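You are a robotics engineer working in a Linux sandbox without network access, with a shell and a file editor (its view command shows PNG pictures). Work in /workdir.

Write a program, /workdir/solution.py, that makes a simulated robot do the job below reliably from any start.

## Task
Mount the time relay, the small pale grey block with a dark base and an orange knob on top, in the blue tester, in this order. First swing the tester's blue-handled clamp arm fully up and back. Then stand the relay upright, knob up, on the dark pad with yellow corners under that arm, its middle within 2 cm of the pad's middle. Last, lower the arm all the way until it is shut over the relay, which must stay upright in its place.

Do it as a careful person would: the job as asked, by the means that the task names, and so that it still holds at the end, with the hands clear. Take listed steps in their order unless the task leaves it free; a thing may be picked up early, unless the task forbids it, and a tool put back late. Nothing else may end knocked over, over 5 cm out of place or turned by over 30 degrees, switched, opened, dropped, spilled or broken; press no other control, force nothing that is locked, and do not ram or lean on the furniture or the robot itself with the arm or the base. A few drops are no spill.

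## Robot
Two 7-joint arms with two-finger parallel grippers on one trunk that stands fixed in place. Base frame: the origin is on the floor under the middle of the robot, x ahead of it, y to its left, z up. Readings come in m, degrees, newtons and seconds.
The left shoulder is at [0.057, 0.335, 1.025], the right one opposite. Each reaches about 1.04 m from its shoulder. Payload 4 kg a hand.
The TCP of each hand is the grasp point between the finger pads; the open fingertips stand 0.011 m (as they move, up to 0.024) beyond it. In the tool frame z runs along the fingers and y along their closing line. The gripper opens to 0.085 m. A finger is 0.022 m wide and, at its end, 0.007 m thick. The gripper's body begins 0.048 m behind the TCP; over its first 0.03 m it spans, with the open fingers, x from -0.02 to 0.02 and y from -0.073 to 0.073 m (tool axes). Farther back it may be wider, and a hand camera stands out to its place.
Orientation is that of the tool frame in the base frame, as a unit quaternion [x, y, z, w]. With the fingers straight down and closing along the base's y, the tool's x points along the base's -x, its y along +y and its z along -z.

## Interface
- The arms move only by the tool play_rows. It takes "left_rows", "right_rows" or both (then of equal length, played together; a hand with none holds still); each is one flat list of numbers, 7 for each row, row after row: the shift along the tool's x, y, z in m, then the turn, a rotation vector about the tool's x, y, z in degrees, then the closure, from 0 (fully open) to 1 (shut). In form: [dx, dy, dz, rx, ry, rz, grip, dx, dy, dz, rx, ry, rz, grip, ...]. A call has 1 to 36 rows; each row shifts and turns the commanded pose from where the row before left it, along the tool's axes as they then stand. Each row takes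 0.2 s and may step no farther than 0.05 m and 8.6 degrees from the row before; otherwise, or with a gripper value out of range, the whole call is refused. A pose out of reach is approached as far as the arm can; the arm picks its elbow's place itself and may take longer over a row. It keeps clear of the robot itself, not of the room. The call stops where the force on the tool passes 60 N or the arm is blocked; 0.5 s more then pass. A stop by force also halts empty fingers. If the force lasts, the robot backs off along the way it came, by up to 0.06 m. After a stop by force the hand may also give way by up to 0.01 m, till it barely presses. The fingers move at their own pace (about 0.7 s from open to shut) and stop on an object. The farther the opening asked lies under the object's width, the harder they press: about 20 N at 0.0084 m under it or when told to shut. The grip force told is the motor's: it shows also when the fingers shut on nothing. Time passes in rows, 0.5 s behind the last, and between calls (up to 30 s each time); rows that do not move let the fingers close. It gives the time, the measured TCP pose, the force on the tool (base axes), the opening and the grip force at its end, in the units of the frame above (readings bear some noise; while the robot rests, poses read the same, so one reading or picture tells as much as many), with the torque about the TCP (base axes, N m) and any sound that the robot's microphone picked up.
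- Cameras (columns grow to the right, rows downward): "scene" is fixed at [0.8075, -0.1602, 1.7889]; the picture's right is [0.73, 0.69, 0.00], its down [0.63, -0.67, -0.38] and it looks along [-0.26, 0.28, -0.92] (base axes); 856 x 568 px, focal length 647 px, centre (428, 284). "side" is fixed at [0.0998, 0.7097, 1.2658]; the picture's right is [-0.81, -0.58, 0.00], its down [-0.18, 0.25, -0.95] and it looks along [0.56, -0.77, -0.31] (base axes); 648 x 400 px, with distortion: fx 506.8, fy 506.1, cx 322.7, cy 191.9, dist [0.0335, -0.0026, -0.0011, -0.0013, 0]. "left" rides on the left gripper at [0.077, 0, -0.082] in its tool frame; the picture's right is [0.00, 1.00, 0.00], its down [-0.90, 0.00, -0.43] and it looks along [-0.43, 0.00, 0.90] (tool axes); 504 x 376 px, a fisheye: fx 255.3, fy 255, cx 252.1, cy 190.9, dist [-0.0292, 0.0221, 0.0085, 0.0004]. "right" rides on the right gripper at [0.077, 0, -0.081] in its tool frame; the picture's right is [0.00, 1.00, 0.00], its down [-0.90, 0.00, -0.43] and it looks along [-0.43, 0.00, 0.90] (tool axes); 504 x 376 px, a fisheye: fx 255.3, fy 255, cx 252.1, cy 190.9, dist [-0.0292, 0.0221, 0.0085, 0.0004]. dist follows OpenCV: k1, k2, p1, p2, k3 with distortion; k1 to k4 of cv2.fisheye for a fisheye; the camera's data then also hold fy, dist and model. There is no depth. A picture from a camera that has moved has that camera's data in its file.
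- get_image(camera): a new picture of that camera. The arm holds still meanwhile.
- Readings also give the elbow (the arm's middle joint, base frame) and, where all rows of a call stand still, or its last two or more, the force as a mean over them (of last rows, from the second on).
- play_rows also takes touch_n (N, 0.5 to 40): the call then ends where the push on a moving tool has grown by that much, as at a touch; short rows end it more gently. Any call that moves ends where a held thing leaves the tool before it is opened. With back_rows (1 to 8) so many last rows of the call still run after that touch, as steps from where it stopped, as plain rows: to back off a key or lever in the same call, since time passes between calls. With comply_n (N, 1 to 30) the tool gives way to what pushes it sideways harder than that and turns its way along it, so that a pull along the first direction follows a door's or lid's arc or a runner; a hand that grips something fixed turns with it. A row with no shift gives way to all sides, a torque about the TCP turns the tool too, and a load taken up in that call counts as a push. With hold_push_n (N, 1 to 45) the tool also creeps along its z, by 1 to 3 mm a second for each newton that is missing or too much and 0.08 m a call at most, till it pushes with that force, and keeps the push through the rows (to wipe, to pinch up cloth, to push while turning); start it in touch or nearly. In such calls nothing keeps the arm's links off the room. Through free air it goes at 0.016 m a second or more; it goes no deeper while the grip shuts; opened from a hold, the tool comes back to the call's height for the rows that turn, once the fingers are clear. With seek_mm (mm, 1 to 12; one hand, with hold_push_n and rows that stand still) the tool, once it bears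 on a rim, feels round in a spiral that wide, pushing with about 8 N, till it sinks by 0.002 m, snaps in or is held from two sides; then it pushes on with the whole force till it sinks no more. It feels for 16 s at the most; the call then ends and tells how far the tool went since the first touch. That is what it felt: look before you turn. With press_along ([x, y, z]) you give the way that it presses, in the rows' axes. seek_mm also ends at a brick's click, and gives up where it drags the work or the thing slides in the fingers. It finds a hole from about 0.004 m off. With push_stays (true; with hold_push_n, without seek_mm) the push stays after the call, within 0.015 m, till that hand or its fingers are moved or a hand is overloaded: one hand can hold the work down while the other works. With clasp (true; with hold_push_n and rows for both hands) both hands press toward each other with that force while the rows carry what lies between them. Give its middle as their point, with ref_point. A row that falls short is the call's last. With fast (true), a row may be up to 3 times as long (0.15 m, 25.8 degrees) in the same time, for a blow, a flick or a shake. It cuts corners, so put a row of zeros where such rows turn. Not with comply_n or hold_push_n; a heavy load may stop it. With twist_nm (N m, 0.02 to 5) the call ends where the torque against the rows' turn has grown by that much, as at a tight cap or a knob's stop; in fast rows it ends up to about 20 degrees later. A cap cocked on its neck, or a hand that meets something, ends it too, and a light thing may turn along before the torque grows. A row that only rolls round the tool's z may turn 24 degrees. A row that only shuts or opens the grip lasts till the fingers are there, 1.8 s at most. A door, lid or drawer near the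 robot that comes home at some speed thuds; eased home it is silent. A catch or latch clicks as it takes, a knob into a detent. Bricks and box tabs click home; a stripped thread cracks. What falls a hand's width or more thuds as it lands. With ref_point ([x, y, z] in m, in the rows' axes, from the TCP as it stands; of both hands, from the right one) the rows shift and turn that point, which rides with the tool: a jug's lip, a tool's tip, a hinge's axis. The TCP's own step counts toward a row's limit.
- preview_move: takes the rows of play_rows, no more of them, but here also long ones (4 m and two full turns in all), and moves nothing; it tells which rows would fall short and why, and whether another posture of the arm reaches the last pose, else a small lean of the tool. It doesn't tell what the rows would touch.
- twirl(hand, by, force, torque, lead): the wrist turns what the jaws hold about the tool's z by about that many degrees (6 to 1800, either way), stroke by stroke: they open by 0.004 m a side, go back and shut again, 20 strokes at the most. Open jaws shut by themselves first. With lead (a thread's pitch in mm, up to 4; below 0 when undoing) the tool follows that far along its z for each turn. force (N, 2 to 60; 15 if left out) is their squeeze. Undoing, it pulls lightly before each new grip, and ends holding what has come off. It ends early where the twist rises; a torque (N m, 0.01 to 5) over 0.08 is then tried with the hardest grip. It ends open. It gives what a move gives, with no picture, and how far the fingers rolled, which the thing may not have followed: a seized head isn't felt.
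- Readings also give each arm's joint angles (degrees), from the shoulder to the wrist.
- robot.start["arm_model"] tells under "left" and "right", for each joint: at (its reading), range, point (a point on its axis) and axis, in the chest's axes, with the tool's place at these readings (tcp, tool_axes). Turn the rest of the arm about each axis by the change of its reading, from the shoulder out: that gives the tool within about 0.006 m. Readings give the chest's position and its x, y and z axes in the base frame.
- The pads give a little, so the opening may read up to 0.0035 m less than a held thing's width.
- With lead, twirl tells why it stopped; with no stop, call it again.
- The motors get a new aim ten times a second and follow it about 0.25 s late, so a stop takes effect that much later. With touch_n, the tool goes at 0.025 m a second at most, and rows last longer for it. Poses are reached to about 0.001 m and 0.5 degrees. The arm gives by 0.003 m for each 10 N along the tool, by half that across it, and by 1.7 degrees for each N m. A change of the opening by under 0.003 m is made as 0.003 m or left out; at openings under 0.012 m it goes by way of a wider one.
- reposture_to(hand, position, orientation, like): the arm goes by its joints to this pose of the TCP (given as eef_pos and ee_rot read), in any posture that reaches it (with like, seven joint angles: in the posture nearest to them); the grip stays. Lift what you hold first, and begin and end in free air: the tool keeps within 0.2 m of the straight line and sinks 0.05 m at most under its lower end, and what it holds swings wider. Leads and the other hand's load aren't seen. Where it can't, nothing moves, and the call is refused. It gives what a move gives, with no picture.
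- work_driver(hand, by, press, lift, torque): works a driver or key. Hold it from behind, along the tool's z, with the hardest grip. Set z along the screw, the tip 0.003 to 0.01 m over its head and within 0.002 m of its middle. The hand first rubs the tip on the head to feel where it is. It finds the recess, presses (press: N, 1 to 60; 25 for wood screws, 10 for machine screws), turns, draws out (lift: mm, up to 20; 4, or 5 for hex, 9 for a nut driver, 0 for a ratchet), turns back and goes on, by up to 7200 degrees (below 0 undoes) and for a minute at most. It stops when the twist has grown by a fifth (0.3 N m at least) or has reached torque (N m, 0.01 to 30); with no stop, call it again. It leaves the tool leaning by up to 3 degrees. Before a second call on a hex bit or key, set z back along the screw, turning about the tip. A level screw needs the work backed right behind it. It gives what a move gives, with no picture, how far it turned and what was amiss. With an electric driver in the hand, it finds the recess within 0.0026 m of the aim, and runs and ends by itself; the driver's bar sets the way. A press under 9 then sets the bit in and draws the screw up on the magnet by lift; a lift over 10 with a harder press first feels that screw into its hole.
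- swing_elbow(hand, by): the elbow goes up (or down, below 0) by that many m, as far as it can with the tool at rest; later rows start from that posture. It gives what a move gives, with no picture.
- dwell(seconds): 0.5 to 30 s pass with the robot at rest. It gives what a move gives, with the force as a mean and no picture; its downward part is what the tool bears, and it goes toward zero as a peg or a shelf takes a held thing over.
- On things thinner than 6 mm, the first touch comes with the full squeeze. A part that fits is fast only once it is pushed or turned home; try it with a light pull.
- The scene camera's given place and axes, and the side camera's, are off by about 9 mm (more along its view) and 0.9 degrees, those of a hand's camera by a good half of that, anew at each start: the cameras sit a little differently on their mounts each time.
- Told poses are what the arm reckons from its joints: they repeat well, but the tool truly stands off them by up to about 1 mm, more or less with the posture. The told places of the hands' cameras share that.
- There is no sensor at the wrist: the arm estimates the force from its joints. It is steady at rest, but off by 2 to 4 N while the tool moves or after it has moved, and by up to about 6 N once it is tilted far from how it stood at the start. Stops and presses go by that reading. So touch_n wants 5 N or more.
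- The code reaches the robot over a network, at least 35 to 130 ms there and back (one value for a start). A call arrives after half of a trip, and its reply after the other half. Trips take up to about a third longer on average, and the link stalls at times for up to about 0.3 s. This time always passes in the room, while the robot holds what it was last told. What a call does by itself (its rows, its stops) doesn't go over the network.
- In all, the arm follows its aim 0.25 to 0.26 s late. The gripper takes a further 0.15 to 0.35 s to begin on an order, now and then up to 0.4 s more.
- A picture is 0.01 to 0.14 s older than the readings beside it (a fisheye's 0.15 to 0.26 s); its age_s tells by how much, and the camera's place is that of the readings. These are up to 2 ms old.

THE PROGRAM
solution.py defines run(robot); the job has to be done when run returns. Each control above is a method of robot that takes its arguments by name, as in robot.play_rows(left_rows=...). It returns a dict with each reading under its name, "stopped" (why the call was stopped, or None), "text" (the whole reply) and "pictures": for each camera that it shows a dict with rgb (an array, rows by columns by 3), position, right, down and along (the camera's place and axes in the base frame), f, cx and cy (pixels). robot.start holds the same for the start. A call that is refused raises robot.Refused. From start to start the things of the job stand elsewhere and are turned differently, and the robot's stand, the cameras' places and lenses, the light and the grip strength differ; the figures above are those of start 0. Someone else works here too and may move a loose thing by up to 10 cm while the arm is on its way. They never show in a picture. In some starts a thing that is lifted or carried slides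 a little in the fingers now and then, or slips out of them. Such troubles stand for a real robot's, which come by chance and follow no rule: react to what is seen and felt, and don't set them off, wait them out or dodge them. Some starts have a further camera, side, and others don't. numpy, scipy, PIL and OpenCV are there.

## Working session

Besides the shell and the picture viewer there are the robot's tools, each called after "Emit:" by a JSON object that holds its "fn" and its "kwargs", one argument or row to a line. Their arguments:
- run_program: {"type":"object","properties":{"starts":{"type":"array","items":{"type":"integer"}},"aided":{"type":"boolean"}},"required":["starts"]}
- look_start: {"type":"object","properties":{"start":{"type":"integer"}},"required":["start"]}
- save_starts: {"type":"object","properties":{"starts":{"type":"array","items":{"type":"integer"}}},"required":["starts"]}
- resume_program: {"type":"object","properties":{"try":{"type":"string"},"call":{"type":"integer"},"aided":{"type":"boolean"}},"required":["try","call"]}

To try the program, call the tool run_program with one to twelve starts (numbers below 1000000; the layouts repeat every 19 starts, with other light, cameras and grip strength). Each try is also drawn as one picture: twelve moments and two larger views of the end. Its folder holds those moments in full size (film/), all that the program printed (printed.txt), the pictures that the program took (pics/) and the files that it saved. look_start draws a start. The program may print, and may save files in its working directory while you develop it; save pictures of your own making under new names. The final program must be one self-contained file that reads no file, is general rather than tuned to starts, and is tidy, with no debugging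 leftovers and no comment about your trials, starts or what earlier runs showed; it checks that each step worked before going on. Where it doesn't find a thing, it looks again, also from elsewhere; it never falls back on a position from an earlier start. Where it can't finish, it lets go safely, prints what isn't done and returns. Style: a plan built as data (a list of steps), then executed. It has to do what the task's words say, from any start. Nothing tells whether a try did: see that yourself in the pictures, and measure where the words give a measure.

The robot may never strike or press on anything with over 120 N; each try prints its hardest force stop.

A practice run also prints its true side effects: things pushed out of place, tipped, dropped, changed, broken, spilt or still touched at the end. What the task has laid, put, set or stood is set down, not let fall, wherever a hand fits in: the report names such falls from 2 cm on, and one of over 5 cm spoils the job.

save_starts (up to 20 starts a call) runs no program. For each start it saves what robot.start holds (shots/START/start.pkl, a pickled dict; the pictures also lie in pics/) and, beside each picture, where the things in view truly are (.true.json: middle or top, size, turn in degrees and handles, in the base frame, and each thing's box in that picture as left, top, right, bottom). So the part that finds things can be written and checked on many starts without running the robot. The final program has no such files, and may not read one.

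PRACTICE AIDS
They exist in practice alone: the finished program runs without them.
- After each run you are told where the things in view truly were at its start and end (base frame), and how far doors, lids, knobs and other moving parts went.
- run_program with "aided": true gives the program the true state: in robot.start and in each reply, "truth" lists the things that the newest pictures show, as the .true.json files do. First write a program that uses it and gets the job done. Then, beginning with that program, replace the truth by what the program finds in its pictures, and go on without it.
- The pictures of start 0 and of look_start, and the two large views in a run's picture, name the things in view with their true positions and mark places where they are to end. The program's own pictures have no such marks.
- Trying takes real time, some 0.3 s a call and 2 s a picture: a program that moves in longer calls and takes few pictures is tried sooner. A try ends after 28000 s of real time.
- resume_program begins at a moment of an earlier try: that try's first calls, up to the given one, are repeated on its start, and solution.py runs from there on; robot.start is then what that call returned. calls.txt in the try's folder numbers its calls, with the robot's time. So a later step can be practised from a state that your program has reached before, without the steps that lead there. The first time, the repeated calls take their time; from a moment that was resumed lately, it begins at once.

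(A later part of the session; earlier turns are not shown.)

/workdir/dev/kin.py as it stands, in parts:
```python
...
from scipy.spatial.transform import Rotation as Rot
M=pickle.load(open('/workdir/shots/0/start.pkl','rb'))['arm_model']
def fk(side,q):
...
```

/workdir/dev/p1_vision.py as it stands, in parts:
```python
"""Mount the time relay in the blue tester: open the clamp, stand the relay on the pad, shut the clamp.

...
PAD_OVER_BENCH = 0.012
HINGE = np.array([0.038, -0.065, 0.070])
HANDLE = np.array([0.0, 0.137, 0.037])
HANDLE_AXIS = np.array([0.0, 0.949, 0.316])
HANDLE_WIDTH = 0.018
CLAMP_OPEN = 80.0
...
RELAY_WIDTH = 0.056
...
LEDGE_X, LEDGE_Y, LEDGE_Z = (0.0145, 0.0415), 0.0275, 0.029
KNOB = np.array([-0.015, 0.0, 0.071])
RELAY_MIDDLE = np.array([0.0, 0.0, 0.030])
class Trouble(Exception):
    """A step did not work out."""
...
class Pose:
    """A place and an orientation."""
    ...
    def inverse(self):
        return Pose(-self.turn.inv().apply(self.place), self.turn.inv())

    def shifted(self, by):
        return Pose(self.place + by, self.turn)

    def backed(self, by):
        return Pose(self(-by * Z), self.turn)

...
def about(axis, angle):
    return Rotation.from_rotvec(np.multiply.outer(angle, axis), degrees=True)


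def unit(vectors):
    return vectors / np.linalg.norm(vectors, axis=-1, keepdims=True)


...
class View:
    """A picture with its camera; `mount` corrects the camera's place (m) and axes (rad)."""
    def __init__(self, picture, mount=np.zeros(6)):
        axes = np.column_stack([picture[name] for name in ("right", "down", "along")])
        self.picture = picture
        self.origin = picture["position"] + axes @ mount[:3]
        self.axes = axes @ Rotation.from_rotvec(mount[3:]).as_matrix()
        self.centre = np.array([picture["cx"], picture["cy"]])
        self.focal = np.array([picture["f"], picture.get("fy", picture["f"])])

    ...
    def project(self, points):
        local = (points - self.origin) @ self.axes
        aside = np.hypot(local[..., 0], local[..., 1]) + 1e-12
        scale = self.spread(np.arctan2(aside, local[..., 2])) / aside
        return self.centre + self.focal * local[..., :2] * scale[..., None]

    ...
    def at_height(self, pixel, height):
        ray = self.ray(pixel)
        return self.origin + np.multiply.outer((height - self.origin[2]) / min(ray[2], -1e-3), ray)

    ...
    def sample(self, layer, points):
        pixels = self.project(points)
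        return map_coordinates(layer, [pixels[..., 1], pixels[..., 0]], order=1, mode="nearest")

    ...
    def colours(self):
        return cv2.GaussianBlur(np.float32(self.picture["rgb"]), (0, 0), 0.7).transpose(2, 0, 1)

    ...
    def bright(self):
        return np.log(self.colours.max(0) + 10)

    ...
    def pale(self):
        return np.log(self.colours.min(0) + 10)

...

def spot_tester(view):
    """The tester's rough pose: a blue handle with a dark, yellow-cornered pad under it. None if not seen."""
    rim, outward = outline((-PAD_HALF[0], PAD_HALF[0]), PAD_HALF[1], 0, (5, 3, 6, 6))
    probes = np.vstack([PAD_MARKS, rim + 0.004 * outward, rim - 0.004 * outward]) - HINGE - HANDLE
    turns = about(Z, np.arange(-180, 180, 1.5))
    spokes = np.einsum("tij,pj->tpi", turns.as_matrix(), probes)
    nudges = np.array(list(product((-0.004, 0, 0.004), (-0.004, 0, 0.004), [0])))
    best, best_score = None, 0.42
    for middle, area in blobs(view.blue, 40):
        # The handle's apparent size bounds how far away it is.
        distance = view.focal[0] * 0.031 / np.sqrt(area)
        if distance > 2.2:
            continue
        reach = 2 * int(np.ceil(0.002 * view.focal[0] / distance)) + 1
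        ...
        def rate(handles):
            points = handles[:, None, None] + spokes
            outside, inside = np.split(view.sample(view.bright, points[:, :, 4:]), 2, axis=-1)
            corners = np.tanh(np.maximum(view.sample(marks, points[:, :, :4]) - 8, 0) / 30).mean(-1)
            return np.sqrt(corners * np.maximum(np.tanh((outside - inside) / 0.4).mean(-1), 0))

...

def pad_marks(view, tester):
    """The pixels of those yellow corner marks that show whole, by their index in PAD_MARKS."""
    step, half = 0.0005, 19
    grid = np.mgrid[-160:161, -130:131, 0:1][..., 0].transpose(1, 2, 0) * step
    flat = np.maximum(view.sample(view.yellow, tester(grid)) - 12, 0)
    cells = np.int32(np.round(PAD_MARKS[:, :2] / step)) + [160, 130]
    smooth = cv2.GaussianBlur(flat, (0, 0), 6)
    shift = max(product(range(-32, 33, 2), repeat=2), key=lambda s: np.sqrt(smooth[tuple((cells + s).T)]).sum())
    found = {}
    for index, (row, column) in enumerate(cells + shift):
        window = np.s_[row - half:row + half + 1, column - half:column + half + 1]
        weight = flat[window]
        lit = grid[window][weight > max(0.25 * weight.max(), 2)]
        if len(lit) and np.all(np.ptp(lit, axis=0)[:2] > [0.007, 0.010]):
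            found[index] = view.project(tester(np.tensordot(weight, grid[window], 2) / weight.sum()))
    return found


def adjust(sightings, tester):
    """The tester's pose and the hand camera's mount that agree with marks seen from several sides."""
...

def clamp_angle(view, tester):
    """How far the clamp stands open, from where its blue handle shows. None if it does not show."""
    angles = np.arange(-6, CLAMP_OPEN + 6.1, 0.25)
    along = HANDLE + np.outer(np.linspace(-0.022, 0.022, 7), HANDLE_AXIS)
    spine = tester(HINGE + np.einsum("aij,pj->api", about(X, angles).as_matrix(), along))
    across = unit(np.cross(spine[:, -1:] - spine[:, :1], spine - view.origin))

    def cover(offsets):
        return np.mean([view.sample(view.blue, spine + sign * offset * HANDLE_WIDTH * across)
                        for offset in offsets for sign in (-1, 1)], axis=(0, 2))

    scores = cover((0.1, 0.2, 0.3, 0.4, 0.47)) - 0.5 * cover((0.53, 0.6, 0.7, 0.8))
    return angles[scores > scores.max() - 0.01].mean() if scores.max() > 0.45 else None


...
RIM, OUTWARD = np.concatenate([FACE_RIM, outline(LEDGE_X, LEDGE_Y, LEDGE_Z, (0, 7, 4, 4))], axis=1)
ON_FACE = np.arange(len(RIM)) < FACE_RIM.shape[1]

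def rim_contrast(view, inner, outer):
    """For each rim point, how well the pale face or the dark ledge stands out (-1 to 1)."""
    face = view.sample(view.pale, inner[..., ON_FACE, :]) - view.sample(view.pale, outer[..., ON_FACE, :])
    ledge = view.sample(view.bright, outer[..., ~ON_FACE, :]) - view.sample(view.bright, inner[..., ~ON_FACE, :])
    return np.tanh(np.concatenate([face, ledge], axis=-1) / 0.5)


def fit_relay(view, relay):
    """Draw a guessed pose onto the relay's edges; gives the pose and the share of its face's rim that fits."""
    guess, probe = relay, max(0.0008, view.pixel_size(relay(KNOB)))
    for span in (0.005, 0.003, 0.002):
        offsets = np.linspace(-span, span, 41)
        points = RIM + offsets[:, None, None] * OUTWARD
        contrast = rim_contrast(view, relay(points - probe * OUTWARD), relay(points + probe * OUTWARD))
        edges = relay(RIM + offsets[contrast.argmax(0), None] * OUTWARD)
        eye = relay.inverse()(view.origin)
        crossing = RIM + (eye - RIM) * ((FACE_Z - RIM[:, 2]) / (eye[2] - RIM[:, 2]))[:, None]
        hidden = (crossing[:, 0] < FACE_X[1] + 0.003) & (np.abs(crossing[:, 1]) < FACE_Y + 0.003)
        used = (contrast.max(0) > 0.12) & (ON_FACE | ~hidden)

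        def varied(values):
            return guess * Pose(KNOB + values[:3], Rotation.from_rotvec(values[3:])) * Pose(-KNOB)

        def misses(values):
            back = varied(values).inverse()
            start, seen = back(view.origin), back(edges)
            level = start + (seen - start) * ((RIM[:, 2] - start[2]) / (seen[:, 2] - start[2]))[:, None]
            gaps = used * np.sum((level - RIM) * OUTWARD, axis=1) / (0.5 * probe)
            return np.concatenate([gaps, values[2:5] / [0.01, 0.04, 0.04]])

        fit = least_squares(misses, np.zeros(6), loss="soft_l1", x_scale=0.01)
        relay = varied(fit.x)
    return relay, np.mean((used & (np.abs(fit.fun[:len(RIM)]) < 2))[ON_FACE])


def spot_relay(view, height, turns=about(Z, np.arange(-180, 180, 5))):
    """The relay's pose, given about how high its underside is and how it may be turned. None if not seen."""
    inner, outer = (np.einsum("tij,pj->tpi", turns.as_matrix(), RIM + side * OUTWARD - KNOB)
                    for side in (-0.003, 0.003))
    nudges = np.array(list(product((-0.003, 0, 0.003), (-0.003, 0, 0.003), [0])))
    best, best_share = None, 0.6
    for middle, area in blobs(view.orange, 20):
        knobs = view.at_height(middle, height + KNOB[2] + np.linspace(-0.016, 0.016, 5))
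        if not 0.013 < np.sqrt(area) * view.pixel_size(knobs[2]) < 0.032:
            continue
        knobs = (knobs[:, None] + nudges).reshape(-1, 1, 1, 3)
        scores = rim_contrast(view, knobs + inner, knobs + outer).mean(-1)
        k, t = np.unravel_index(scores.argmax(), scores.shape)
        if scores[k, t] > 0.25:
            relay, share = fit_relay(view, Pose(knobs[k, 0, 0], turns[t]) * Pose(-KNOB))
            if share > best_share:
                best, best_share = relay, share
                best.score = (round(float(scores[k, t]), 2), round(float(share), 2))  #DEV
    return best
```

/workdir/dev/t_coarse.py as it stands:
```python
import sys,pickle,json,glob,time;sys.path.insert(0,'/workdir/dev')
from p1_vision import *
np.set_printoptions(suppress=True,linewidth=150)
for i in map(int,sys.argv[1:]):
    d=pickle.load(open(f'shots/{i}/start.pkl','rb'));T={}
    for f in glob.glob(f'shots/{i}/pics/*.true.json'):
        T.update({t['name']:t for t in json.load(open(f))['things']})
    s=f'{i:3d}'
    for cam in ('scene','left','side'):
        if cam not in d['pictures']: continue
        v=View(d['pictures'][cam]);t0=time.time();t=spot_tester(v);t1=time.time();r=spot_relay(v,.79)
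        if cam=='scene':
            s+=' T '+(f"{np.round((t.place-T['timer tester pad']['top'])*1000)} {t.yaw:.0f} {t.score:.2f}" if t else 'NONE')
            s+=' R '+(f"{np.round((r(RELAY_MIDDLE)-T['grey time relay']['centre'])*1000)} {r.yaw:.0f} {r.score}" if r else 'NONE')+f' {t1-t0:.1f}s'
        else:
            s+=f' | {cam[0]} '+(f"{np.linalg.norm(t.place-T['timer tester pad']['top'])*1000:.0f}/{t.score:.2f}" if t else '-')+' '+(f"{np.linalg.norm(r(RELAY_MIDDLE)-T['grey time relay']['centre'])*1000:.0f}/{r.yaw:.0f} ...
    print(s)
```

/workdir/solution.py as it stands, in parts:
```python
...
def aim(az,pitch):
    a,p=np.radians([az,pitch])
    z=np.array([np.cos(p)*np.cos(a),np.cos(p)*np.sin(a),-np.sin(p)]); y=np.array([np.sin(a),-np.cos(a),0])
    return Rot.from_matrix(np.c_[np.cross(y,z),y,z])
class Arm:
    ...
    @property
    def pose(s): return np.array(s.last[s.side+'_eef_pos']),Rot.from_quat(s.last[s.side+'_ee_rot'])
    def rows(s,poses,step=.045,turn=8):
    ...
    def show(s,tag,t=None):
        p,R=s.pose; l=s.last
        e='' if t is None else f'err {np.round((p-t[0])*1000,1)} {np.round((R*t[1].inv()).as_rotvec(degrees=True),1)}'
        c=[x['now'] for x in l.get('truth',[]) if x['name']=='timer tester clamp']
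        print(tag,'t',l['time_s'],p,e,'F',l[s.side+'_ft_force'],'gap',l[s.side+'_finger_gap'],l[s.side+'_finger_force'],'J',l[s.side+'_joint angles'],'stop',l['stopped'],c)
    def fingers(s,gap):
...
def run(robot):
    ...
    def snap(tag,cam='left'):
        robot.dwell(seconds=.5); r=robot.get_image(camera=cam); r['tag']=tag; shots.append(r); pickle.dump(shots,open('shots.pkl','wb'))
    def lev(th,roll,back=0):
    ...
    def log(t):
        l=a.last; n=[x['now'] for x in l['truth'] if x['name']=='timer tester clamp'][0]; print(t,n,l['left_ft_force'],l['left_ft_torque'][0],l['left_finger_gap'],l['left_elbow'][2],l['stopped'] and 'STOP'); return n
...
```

```bash
cd /workdir; python3 - <<'E'
s=open('dev/p1_vision.py').read()
s=s.replace("return np.log(self.colours.max(0) + 10)","return self.colours.max(0)").replace("return np.log(self.colours.min(0) + 10)","return self.colours.min(0)")
s=s.replace("np.maximum(np.tanh((outside - inside) / 0.4).mean(-1), 0))","np.maximum(contrast(outside, inside).mean(-1), 0))")
s=s.replace('''def spot_tester(view):''','''def contrast(light, dark):
    """How much lighter one level is than another (-1 to 1), whatever the exposure."""
    return np.tanh(np.log((light + 10) / (dark + 10)) / 0.45)


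def spot_tester(view):''')
a=s.index('def rim_contrast'); b=s.index('def fit_relay')
s=s[:a]+'''def rim_levels(view, inner, outer):
    """For each rim point, the level on its light side and on its dark side: the face is pale, the ledge dark."""
    face, ledge = np.s_[..., ON_FACE, :], np.s_[..., ~ON_FACE, :]
    return (np.concatenate([view.sample(view.pale, inner[face]), view.sample(view.bright, outer[ledge])], axis=-1),
            np.concatenate([view.sample(view.pale, outer[face]), view.sample(view.bright, inner[ledge])], axis=-1))


'''+s[b:]
s=s.replace('''        contrast = rim_contrast(view, relay(points - probe * OUTWARD), relay(points + probe * OUTWARD))
        edges = relay(RIM + offsets[contrast.argmax(0), None] * OUTWARD)
''','''        light, dark = rim_levels(view, relay(points - probe * OUTWARD), relay(points + probe * OUTWARD))
        edges = relay(RIM + offsets[(light - dark).argmax(0), None] * OUTWARD)
''').replace("used = (contrast.max(0) > 0.12)","used = (contrast(light, dark).max(0) > 0.12)")
s=s.replace('''    inner, outer = (np.einsum("tij,pj->tpi", turns.as_matrix(), RIM + side * OUTWARD - KNOB)
                    for side in (-0.003, 0.003))
''','''    inner, outer, screws, beside = (turned(turns, points - KNOB) for points in (
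        RIM - 0.003 * OUTWARD, RIM + 0.003 * OUTWARD, TERMINALS, TERMINALS + 0.007 * X))
''').replace('''        scores = rim_contrast(view, knobs + inner, knobs + outer).mean(-1)
''','''        terminals = contrast(view.sample(view.pale, knobs + screws), view.sample(view.bright, knobs + beside))
        scores = contrast(*rim_levels(view, knobs + inner, knobs + outer)).mean(-1) + 0.15 * terminals.mean(-1)
''')
s=s.replace('''def unit(vectors):''','''def turned(turns, points):
    """All the points under each of the turns."""
    return np.einsum("tij,pj->tpi", turns.as_matrix(), points)


def unit(vectors):''').replace('spokes = np.einsum("tij,pj->tpi", turns.as_matrix(), probes)','spokes = turned(turns, probes)').replace('np.einsum("aij,pj->api", about(X, angles).as_matrix(), along)','turned(about(X, angles), along)')
s=s.replace("KNOB = np","TERMINALS = np.array([[0.0315, y, 0.030] for y in (-0.018, -0.006, 0.006, 0.018)])\nKNOB = np")
open('dev/p1_vision.py','w').write(s)
E
cat > dev/p2_motion.py <<'E'


# ---------------------------------------------------------------- moving

FULL_GAP = 0.085
WORK_POSTURE = [0, 45, -35, 90, -50, -35, 50]  # elbow up and out, hand camera on top


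def pointing(heading, pitch):
    """The hand's orientation with its fingers along a heading, pitched down, and its camera on top."""
    return Rotation.from_euler("ZY", [heading, pitch], degrees=True) * Rotation.from_matrix(np.column_stack([Z, -Y, X]))


class Arm:
    """One arm, moved through poses given in the base frame."""

    def __init__(self, robot, side):
        self.robot, self.side, self.reading = robot, side, robot.start
        self.aim = self.pose
        self.closure = 0.0
        self.mount = np.zeros(6)
        model = robot.start["arm_model"][side]
        shoulder, elbow, wrist = np.array(model["point"])[[1, 3, 5]]
        self.shoulder = robot.start["chest position"] + shoulder @ np.array(robot.start["chest axes"])
        self.span = np.linalg.norm(elbow - shoulder) + np.linalg.norm(wrist - elbow)
        self.hand_length = np.linalg.norm(model["tcp"] - wrist)
        camera = robot.start["pictures"][side]
        self.lens = self.pose.inverse()(camera["position"])
        self.gaze = self.pose.turn.inv().apply(np.array(camera["along"]))

    def read(self, name):
        return np.array(self.reading[f"{self.side}_{name}"])

    @property
    def pose(self):
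        return Pose(self.read("eef_pos"), Rotation.from_quat(self.read("ee_rot")))

    def holds(self, width):
        return abs(self.read("finger_gap") - width) < 0.007 and self.read("finger_force") > 5

    def stretch(self, pose):
        """How much of the arm's length this pose takes."""
        return np.linalg.norm(pose.backed(self.hand_length).place - self.shoulder) / self.span

    def watching(self, target, turn, distance):
        """The pose that has the target in the middle of the hand camera's picture."""
        return Pose(target - turn.apply(self.lens + distance * self.gaze), turn)

    def move(self, *poses, step=0.04, **options):
        """Go straight from pose to pose; gives why the arm was stopped, or None."""
        rows = []
        for pose in poses:
            leg = self.aim.inverse() * pose
            spin = leg.turn.as_rotvec(degrees=True)
            count = int(np.ceil(max(np.linalg.norm(leg.place) / step, np.linalg.norm(spin) / 8, 1)))
            for done in range(count):
                shift = Rotation.from_rotvec(-spin * done / count, degrees=True).apply(leg.place / count)
                rows.append([*shift, *spin / count, self.closure])
            self.aim = pose
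        for first in range(0, len(rows), 36):
            batch = np.ravel(rows[first:first + 36]).tolist()
            self.reading = self.robot.play_rows(**{f"{self.side}_rows": batch}, **options)
            if self.reading["stopped"]:
                self.aim = self.pose
                break
        return self.reading["stopped"]

    def go(self, *poses, **options):
        """A move that has to arrive."""
        stopped = self.move(*poses, **options)
        if stopped or np.linalg.norm(self.pose.place - self.aim.place) > 0.006:
            self.aim = self.pose
            raise Trouble(stopped or "the hand did not get where it was sent")

    def jaws(self, gap):
        self.closure = 1 - gap / FULL_GAP
        self.reading = self.robot.play_rows(**{f"{self.side}_rows": [0] * 6 + [float(self.closure)]})

    def reposture(self, pose):
        self.reading = self.robot.reposture_to(hand=self.side, position=pose.place.tolist(),
                                               orientation=pose.turn.as_quat().tolist(), like=WORK_POSTURE)
        self.aim = self.pose
        if self.reading["stopped"]:
            raise Trouble(self.reading["stopped"])

    def look(self):
        """A hand camera picture; pictures lag the readings, so the arm comes to rest first."""
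        self.reading = self.robot.dwell(seconds=0.5)
        return View(self.robot.get_image(camera=self.side)["pictures"][self.side], self.mount)


class Job:
    """The robot, and what is known so far."""

    def __init__(self, robot):
        self.robot = robot
        self.arm, self.idle = Arm(robot, "left"), Arm(robot, "right")
        self.tester = None
        self.clamp = None
        self.relay = None
        self.hold = None  # the relay's pose in the hand

    @property
    def bench(self):
        return self.tester.place[2] - PAD_OVER_BENCH

    def room_views(self):
        """New pictures from the fixed cameras, taken as they are needed."""
        for name in ("scene", "side"):
            if name in self.robot.start["pictures"]:
                yield View(self.robot.get_image(camera=name)["pictures"][name])


# ---------------------------------------------------------------- the tester

def find_tester(job):
    def views():
        yield View(job.robot.start["pictures"]["scene"])
        yield from job.room_views()
        for arm in (job.arm, job.idle):
            lookout = arm.shoulder + [0.45, 0, 0.12]
            inward = -np.sign(arm.shoulder[1])
            arm.reposture(Pose(lookout, pointing(40 * inward, 25)))
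            yield arm.look()
            arm.go(Pose(lookout + [0.1, 0.15 * inward, 0], pointing(20 * inward, 35)))
            yield arm.look()
            yield from job.room_views()

    job.tester = next(filter(None, map(spot_tester, views())), None)
    if job.tester is None:
        raise Trouble("no blue handle over a pad is to be seen")
    handle = job.tester(HINGE + HANDLE)
    job.arm, job.idle = sorted((job.arm, job.idle), key=lambda arm: np.linalg.norm(handle - arm.shoulder))


def park_idle_arm(job):
    arm = job.idle
    arm.go(Pose(arm.shoulder + [0.34, 0.13 * np.sign(arm.shoulder[1]), 0.17], arm.aim.turn))


def measure_tester(job):
    """Look at the pad from several sides; that fixes both its pose and how the hand camera sits."""
    arm, sightings = job.arm, []
    side = np.sign(arm.shoulder[1])

    def viewpoint(heading, pitch, roll, distance):
        turn = job.tester.turn * pointing(heading * side, pitch) * about(Z, roll * side)
        return arm.watching(job.tester.place, turn, distance)

    arm.reposture(viewpoint(-10, 35, 0, 0.34).shifted(0.08 * Z))
    job.tester = spot_tester(arm.look()) or job.tester
    for place in [(-5, 42, 0, 0.30), (-40, 27, 15, 0.32), (-15, 40, -55, 0.30), (-5, 22, 0, 0.31)]:
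        arm.go(viewpoint(*place))
        view = arm.look()
        if not sightings:
            job.tester = spot_tester(view) or job.tester
        marks = pad_marks(view, job.tester)
        if len(marks) >= 3:
            sightings.append((view.picture, marks))
            job.tester, arm.mount, miss = adjust(sightings, job.tester)
    if len(sightings) < 3 or miss > 0.8:
        arm.mount = np.zeros(6)
        raise Trouble("the pad's corners are not seen clearly")
    job.clamp = clamp_angle(view, job.tester)
    if job.clamp is None:
        raise Trouble("the blue handle is not seen over this pad")


def read_clamp(job):
    """Measure the clamp's angle from in front of the tester; gives the view."""
    for heading, pitch in ((-10, 15), (-30, 22)):
        turn = job.tester.turn * pointing(heading * np.sign(job.arm.shoulder[1]), pitch)
        job.arm.go(job.arm.watching(job.tester([HINGE[0], 0, 0.11]), turn, 0.25))
        view = job.arm.look()
        angle = clamp_angle(view, job.tester)
        if angle is not None:
            job.clamp = angle
            return view
    raise Trouble("the blue handle is not to be seen")


def free_catch(job):
    """Ease the clamp out of its catch by rolling the wrist, one finger under the handle and one on the bar.

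    The outstretched arm can lift only a few newtons; the wrist has the torque to spare.
    """
    def lever(angle, slack):
        return job.tester * Pose(HINGE, about(X, angle)) * Pose([0.003, 0.104, 0.017], about(X, -slack) * pointing(-10, 20))

    if job.clamp > 12:
        return
    arm = job.arm
    arm.closure = 0.0
    arm.go(lever(0, 17).backed(0.07))
    arm.go(lever(0, 17), step=0.015)
    stopped = arm.move(lever(0, 5), *(lever(angle, 0) for angle in range(2, 14, 2)), lever(18, 4), lever(25, 6))
    if stopped:
        arm.move(lever(0, 17))
        raise Trouble(stopped)
    arm.go(lever(25, 17), lever(25, 17).backed(0.07), step=0.02)
    read_clamp(job)
    if job.clamp <= 12:
        raise Trouble("the clamp stays in its catch")


def swing_clamp(job, end):
    """Take the handle loosely between the fingers and lead it round the hinge, up against its stop."""
    arm = job.arm
    fingers = pointing(-20 * np.sign(arm.shoulder[1]), 14).apply(Z)

    def fork(angle):
        swung = Pose(HINGE, about(X, angle))
        closing = unit(np.cross(fingers, swung.turn.apply(HANDLE_AXIS)))
        turn = Rotation.from_matrix(np.column_stack([np.cross(closing, fingers), closing, fingers]))
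        return job.tester * Pose(swung(HANDLE), turn).backed(0.004)

    start = np.clip(job.clamp, 0, CLAMP_OPEN)
    onward = 1 if end > 0 else -1
    arm.closure = 0.4
    arm.go(fork(start).backed(0.07))
    arm.go(fork(start), step=0.02)
    arm.jaws(HANDLE_WIDTH - 0.003)
    if not arm.holds(HANDLE_WIDTH):
        raise Trouble("the fingers missed the handle")
    arm.jaws(HANDLE_WIDTH + 0.004)
    slow_from = end - onward * min(12, abs(end - start))
    angles = [*np.arange(start, slow_from, 5 * onward), *np.linspace(slow_from, end + 3.5 * onward, 9)]
    stopped = arm.move(*map(fork, angles), fork(angles[-1]), fork(end))
    if stopped:
        raise Trouble(stopped)
    arm.jaws(0.05)
    arm.go(fork(end).backed(0.07), step=0.02)
    read_clamp(job)
    if abs(job.clamp - end) > 2.5:
        raise Trouble(f"the clamp stands at {job.clamp:.0f} degrees, not at {end:.0f}")


def open_clamp(job):
    swing_clamp(job, CLAMP_OPEN)


def shut_clamp(job):
    swing_clamp(job, 0.0)


# ---------------------------------------------------------------- the relay

GRIP_POINT = np.array([-0.021, 0.0, 0.051])  # shallow, so that the pads bear on the block and the knuckles do not
RELAY_GAP = 0.072  # narrow, to fit between the relay and its neighbours
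CARRY_HEIGHT = 0.016  # over the pad


def over(job, knob, height):
    """The pose that has the hand camera straight over a point."""
    for pitch in (45, 40, 35, 30):
        turn = job.tester.turn * pointing(0, pitch)
        pose = Pose(knob + height * Z - turn.apply(job.arm.lens), turn)
        if job.arm.stretch(pose) < 0.96:
            break
    return pose


def near(turn, axis, span):
    """Orientations round a given one, about one of its own axes."""
    return turn * about(axis, np.arange(-span, span + 1, 5))


def find_relay(job):
    """Find the relay from afar, then measure it from straight above."""
    arm = job.arm

    def views():
        yield arm.look()
        yield from job.room_views()
        for aside in (0.1, 0.3, -0.1):
            arm.go(over(job, job.tester([-0.22, aside, 0]), 0.38))
            yield arm.look()
            yield from job.room_views()

    arm.closure = 0.0
    for view in views():
        relay = spot_relay(view, job.bench + 0.005)
        for _ in range(4):
            if relay is None:
                break
            knob = view.at_height(view.project(relay(KNOB)), job.bench + KNOB[2])
            arm.go(over(job, knob, 0.21))
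            view = arm.look()
            relay = spot_relay(view, job.bench + 0.005)
            if relay and np.linalg.norm((relay(KNOB) - view.origin)[:2]) < 0.025:
                job.relay = relay
                return
    raise Trouble("the relay is not to be seen")


def grip_relay(job):
    arm = job.arm
    holds = [Pose(GRIP_POINT, pointing(0, pitch)) for pitch in (45, 42, 39, 36, 33)]
    grip = next((hold for hold in holds if max(arm.stretch(at * hold) for at in (job.relay, job.tester)) < 0.955), None)
    if grip is None:
        raise Trouble("the relay is out of reach")

    def confirm(within):
        seen = spot_relay(arm.look(), job.relay.place[2], near(job.relay.turn, Z, 45))
        if seen is None or np.linalg.norm(seen(GRIP_POINT) - job.relay(GRIP_POINT)) > within:
            raise Trouble("the relay is no longer where it was")
        job.relay = seen

    def ready():
        return job.relay * grip.shifted([-0.015, 0, 0.06])

    arm.closure = 1 - RELAY_GAP / FULL_GAP
    arm.go(ready(), step=0.025)
    confirm(0.012)
    arm.go(ready(), job.relay * grip, step=0.005, touch_n=10)
    confirm(0.007)
    arm.jaws(0)
    if not arm.holds(RELAY_WIDTH):
        raise Trouble("the fingers did not close on the relay")
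    job.hold = grip.inverse()


def check_hold(job):
    """See how the relay sits in the fingers now."""
    view = job.arm.look()
    if not job.arm.holds(RELAY_WIDTH):
        raise Trouble("the relay slipped out of the fingers")
    expected = job.arm.pose * job.hold
    seen = spot_relay(view, expected.place[2], near(expected.turn, Y, 30))
    if seen is None or seen.tilt > 20:
        raise Trouble("the relay sits badly in the fingers")
    job.hold = job.arm.pose.inverse() * seen


def carry_relay(job):
    """Carry it low, and bring it in from the front, under the raised contact block."""
    arm = job.arm

    def carrying(place):
        return job.tester * Pose([*place[:2], CARRY_HEIGHT]) * job.hold.inverse()

    rise = job.tester.place[2] + CARRY_HEIGHT - job.relay.place[2]
    arm.go(arm.aim.shifted(rise * Z), step=0.008)
    for stop in ([-0.075, 0], [0, 0]):
        check_hold(job)
        arm.go(carrying(stop), step=0.02)


def set_relay_down(job):
    arm = job.arm
    check_hold(job)
    seated = job.tester * job.hold.inverse()
    arm.go(Pose([*seated.place[:2], max(arm.aim.place[2], seated.place[2] + 0.006)], seated.turn), step=0.005)
    arm.move(seated.shifted(-0.003 * Z), step=0.002, touch_n=8)
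    if arm.pose.place[2] - seated.place[2] > 0.008:
        raise Trouble("the relay came to rest too high")
    arm.jaws(RELAY_GAP)
    job.hold = None
    arm.go(arm.aim.backed(0.06), step=0.015)


def check_relay(job):
    job.arm.go(over(job, job.tester(KNOB - 0.04 * X), 0.19))
    relay = spot_relay(job.arm.look(), job.tester.place[2], near(job.tester.turn, Z, 40))
    if relay is None:
        raise Trouble("the relay is not seen on the pad")
    off = job.tester.inverse()(relay(RELAY_MIDDLE)) - RELAY_MIDDLE
    if np.linalg.norm(off) > 0.011 or relay.tilt > 8:
        raise Trouble("the relay does not stand in the middle of the pad")


def withdraw(job):
    job.arm.go(job.arm.aim.backed(0.1).shifted(0.05 * Z))


def let_go(job):
    """Set down what is held, open the fingers and draw the hand back."""
    arm = job.arm
    if job.hold is not None and arm.holds(RELAY_WIDTH):
        drop = (arm.pose * job.hold).place[2] - job.bench
        arm.move(arm.aim.shifted(-(drop + 0.003) * Z), step=0.002, touch_n=8)
    job.hold = None
    if arm.read("finger_gap") < RELAY_GAP - 0.003:
        arm.jaws(RELAY_GAP)
    if job.clamp is not None:
        arm.move(arm.aim.backed(0.07), step=0.015)


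# ---------------------------------------------------------------- the plan

Step = namedtuple("Step", "name action back_to")
TRIES = 6

PLAN = [
    Step("find the tester", find_tester, find_tester),
    Step("move the idle arm aside", park_idle_arm, park_idle_arm),
    Step("measure the tester", measure_tester, find_tester),
    Step("free the clamp from its catch", free_catch, free_catch),
    Step("swing the clamp fully open", open_clamp, free_catch),
    Step("find the relay", find_relay, find_relay),
    Step("grip the relay", grip_relay, find_relay),
    Step("carry the relay to the pad", carry_relay, find_relay),
    Step("stand the relay on the pad", set_relay_down, find_relay),
    Step("check the relay's place", check_relay, find_relay),
    Step("shut the clamp", shut_clamp, shut_clamp),
    Step("check the clamped relay", check_relay, free_catch),
    Step("take the hand away", withdraw, withdraw),
]


def run(robot):
    job = Job(robot)
    failures = [0] * len(PLAN)
    at = 0
    while at < len(PLAN):
        step = PLAN[at]
        try:
            step.action(job)
            at += 1
        except (Trouble, robot.Refused) as trouble:
            print(f"Could not {step.name}: {trouble}")
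            let_go(job)
            failures[at] += 1
            if failures[at] == TRIES:
                print("Not done: " + "; ".join(left.name for left in PLAN[at:]))
                return
            at = [earlier.action for earlier in PLAN].index(step.back_to)
    print("The relay stands on the pad and the clamp is shut.")
E
cat > dev/p3_log.py <<'E'


# ======== development logging
_log = None
def _w(*a):
    global _log
    if _log is None: _log = open('log.txt', 'w')
    print(*a, file=_log, flush=True)
def _fmt(v):
    if isinstance(v, Pose): return f"P{np.round(v.place, 4).tolist()} yaw {v.yaw:.1f} tilt {v.tilt:.1f} {getattr(v, 'score', '')}"
    if isinstance(v, tuple): return ' '.join(map(_fmt, v))
    if isinstance(v, dict): return str(list(v))
    return str(None if v is None else np.round(v, 4).tolist())
def _wrap(name):
    f = globals()[name]
    def g(*a, **k):
        r = f(*a, **k); _w('    >', name, _fmt(r)); return r
    globals()[name] = g
for _n in ('spot_tester', 'pad_marks', 'adjust', 'clamp_angle', 'spot_relay'): _wrap(_n)
class _Spy:
    def __init__(s, r): s._r = r; s.start = r.start; s.Refused = r.Refused; s.n = 0; s.shots = []
    def __getattr__(s, name):
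        import inspect, pickle
        def call(**k):
            names = [f.function for f in inspect.stack(0)]
            tag = names[names.index('run') - 1]
            r = getattr(s._r, name)(**k); s.n += 1
            tr = {t['name']: t for t in r.get('truth', [])}
            t = ' '.join([str(tr[n].get('now', '')) + (f"{tr[n]['centre']} {tr[n]['yaw']} {tr[n]['tilt']}" if 'yaw' in tr[n] else '') for n in ('timer tester clamp', 'grey time relay') if n in tr])
            if name == 'get_image':
                _w(s.n, tag, 'IMG', len(s.shots), k['camera'], t); s.shots.append({'pictures': r['pictures'], 'tag': tag, 'truth': tr})
            elif name != 'dwell' and 'time_s' in r:
                h = k.get('hand') or ('left' if 'left_rows' in k else 'right')
                _w(s.n, tag, name[:4], r['time_s'], h[0], r[h + '_eef_pos'], 'F', r[h + '_ft_force'], 'g', r[h + '_finger_gap'], r[h + '_finger_force'], 'J', [round(j) for j in r[h + '_joint angles']], 'ez', round(r[h + '_elbow'][2], 2), r.get('heard', ''), r['stopped'] or '', t)
            return r
        return call
_run = run
def run(robot):
    import pickle
    spy = _Spy(robot)
    try: _run(spy)
    finally: pickle.dump(spy.shots, open('shots.pkl', 'wb'))
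E
cat > dev/build.sh <<'E'
cd /workdir
if [ "$1" = final ]; then cat dev/p1_vision.py dev/p2_motion.py | grep -v '#DEV' > solution.py; else cat dev/p1_vision.py dev/p2_motion.py $2 dev/p3_log.py > solution.py; fi
python3 -B -c "import solution"
E
bash dev/build.sh; python3 dev/t_coarse.py $(seq 0 37) | grep -c NONE
```

```text
0
```

Emit:
{"fn": "run_program", "kwargs": {
  "starts": [1,3],
  "aided": true
}}

```text
start 1: the program ran to its end; ended at 131 s after 93 calls; force stops 0; side effects: none; picture: runs/010_start1/film.png
truly, at the start (base frame, m): timer tester clamp middle [0.938, -0.047, 0.876], turned to -0.0 degrees (shut 0.0, open 80.0); grey time relay middle [0.784, 0.157, 0.82], turned -95.0 degrees; timer tester pad top [0.9, -0.06, 0.802], turned -90.0 degrees
truly, at the end (base frame, m): timer tester clamp middle [0.938, -0.047, 0.877], turned to 0.0 degrees (shut 0.0, open 80.0); grey time relay middle [0.901, -0.06, 0.832], turned -90.0 degrees; timer tester pad top [0.9, -0.06, 0.802], turned -90.0 degrees; grey time relay delay dial middle [0.886, -0.06, 0.873], turned to 0.8 degrees (shut 0.0, open 150.0); regulator tester clamp middle [0.969, 0.265, 0.995], turned to 80.0 degrees (shut 0.0, open 80.0); yellow cam switch knob middle [0.629, -0.381, 0.856], turned to 0.0 degrees (shut 0.0, open 150.0); yellow cam switch middle [0.647, -0.38, 0.817], turned -86.0 degrees; red voltage regulator knob middle [0.68, 0.32, 0.889], turned to 0.0 degrees (shut 0.0, open 270.0); grey resistance box ones dial middle [0.676, 0.519, 0.856], turned to 0.0 degrees (shut 0.0, open 270.0)
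truly, parts that move: timer tester clamp turns from 0 (shut) to 80 (open) degrees: -0 at the start, -0 to 80 on the way, 0 at the end; red voltage regulator knob turns from 0 (shut) to 270 (open) degrees: 0 at the start, 0 to 0 on the way, 0 at the end; grey resistance box ones dial turns from 0 (shut) to 270 (open) degrees: 0 at the start, 0 to 0 on the way, 0 at the end; grey time relay delay dial turns from 0 (shut) to 150 (open) degrees: 0 at the start, 0 to 2.1 on the way, 0.8 at the end; yellow cam switch knob turns from 0 (shut) to 150 (open) degrees: 0 at the start, 0 to 0 on the way, 0 at the end; regulator tester clamp turns from 0 (shut) to 80 (open) degrees: 80 at the start, 80 to 80 on the way, 80 at the end; timer tester start button slides from 0 (shut) to 3 (open) mm: -0 at the start, -0 to -0 on the way, -0 at the end; black cam switch knob turns from 0 (shut) to 150 (open) degrees: 0 at the start, 0 to 0 on the way, 0 at the end
Could not carry the relay to the pad: stopped in row 6 (right hand): the held thing left the tool; the commanded pose is now the measured one
The relay stands on the pad and the clamp is shut.

start 3: the program ran to its end; ended at 106 s after 76 calls; force stops 0; side effects: none; picture: runs/010_start3/film.png
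truly, at the start (base frame, m): timer tester clamp middle [0.938, 0.053, 0.876], turned to -0.0 degrees (shut 0.0, open 80.0); grey time relay middle [0.716, -0.044, 0.82], turned -95.0 degrees; timer tester pad top [0.9, 0.04, 0.802], turned -90.0 degrees; grey time relay delay dial middle [0.701, -0.042, 0.861], turned to 0.0 degrees (shut 0.0, open 150.0); yellow cam switch knob middle [0.729, -0.281, 0.856], turned to 0.0 degrees (shut 0.0, open 150.0)
truly, at the end (base frame, m): timer tester clamp middle [0.938, 0.053, 0.877], turned to 0.0 degrees (shut 0.0, open 80.0); grey time relay middle [0.902, 0.04, 0.832], turned -90.0 degrees; timer tester pad top [0.9, 0.04, 0.802], turned -90.0 degrees; grey time relay delay dial middle [0.887, 0.04, 0.873], turned to 0.0 degrees (shut 0.0, open 150.0); regulator tester clamp middle [0.969, 0.365, 0.995], turned to 80.0 degrees (shut 0.0, open 80.0); yellow cam switch knob middle [0.729, -0.281, 0.856], turned to 0.0 degrees (shut 0.0, open 150.0); yellow cam switch middle [0.747, -0.28, 0.817], turned -86.0 degrees; red voltage regulator knob middle [0.68, 0.42, 0.889], turned to 0.0 degrees (shut 0.0, open 270.0)
truly, parts that move: timer tester clamp turns from 0 (shut) to 80 (open) degrees: -0 at the start, -0 to 80 on the way, 0 at the end; grey time relay delay dial turns from 0 (shut) to 150 (open) degrees: 0 at the start, 0 to 0 on the way, 0 at the end; yellow cam switch knob turns from 0 (shut) to 150 (open) degrees: 0 at the start, 0 to 0 on the way, 0 at the end; regulator tester clamp turns from 0 (shut) to 80 (open) degrees: 80 at the start, 80 to 80 on the way, 80 at the end; red voltage regulator knob turns from 0 (shut) to 270 (open) degrees: 0 at the start, 0 to 0 on the way, 0 at the end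; timer tester start button slides from 0 (shut) to 3 (open) mm: -0 at the start, -0 to -0 on the way, -0 at the end; timer tester power switch turns from 0 (shut) to 50 (open) degrees: -0 at the start, -0 to -0 on the way, -0 at the end; regulator tester power switch turns from 0 (shut) to 50 (open) degrees: -0 at the start, -0 to -0 on the way, -0 at the end
The relay stands on the pad and the clamp is shut.
```

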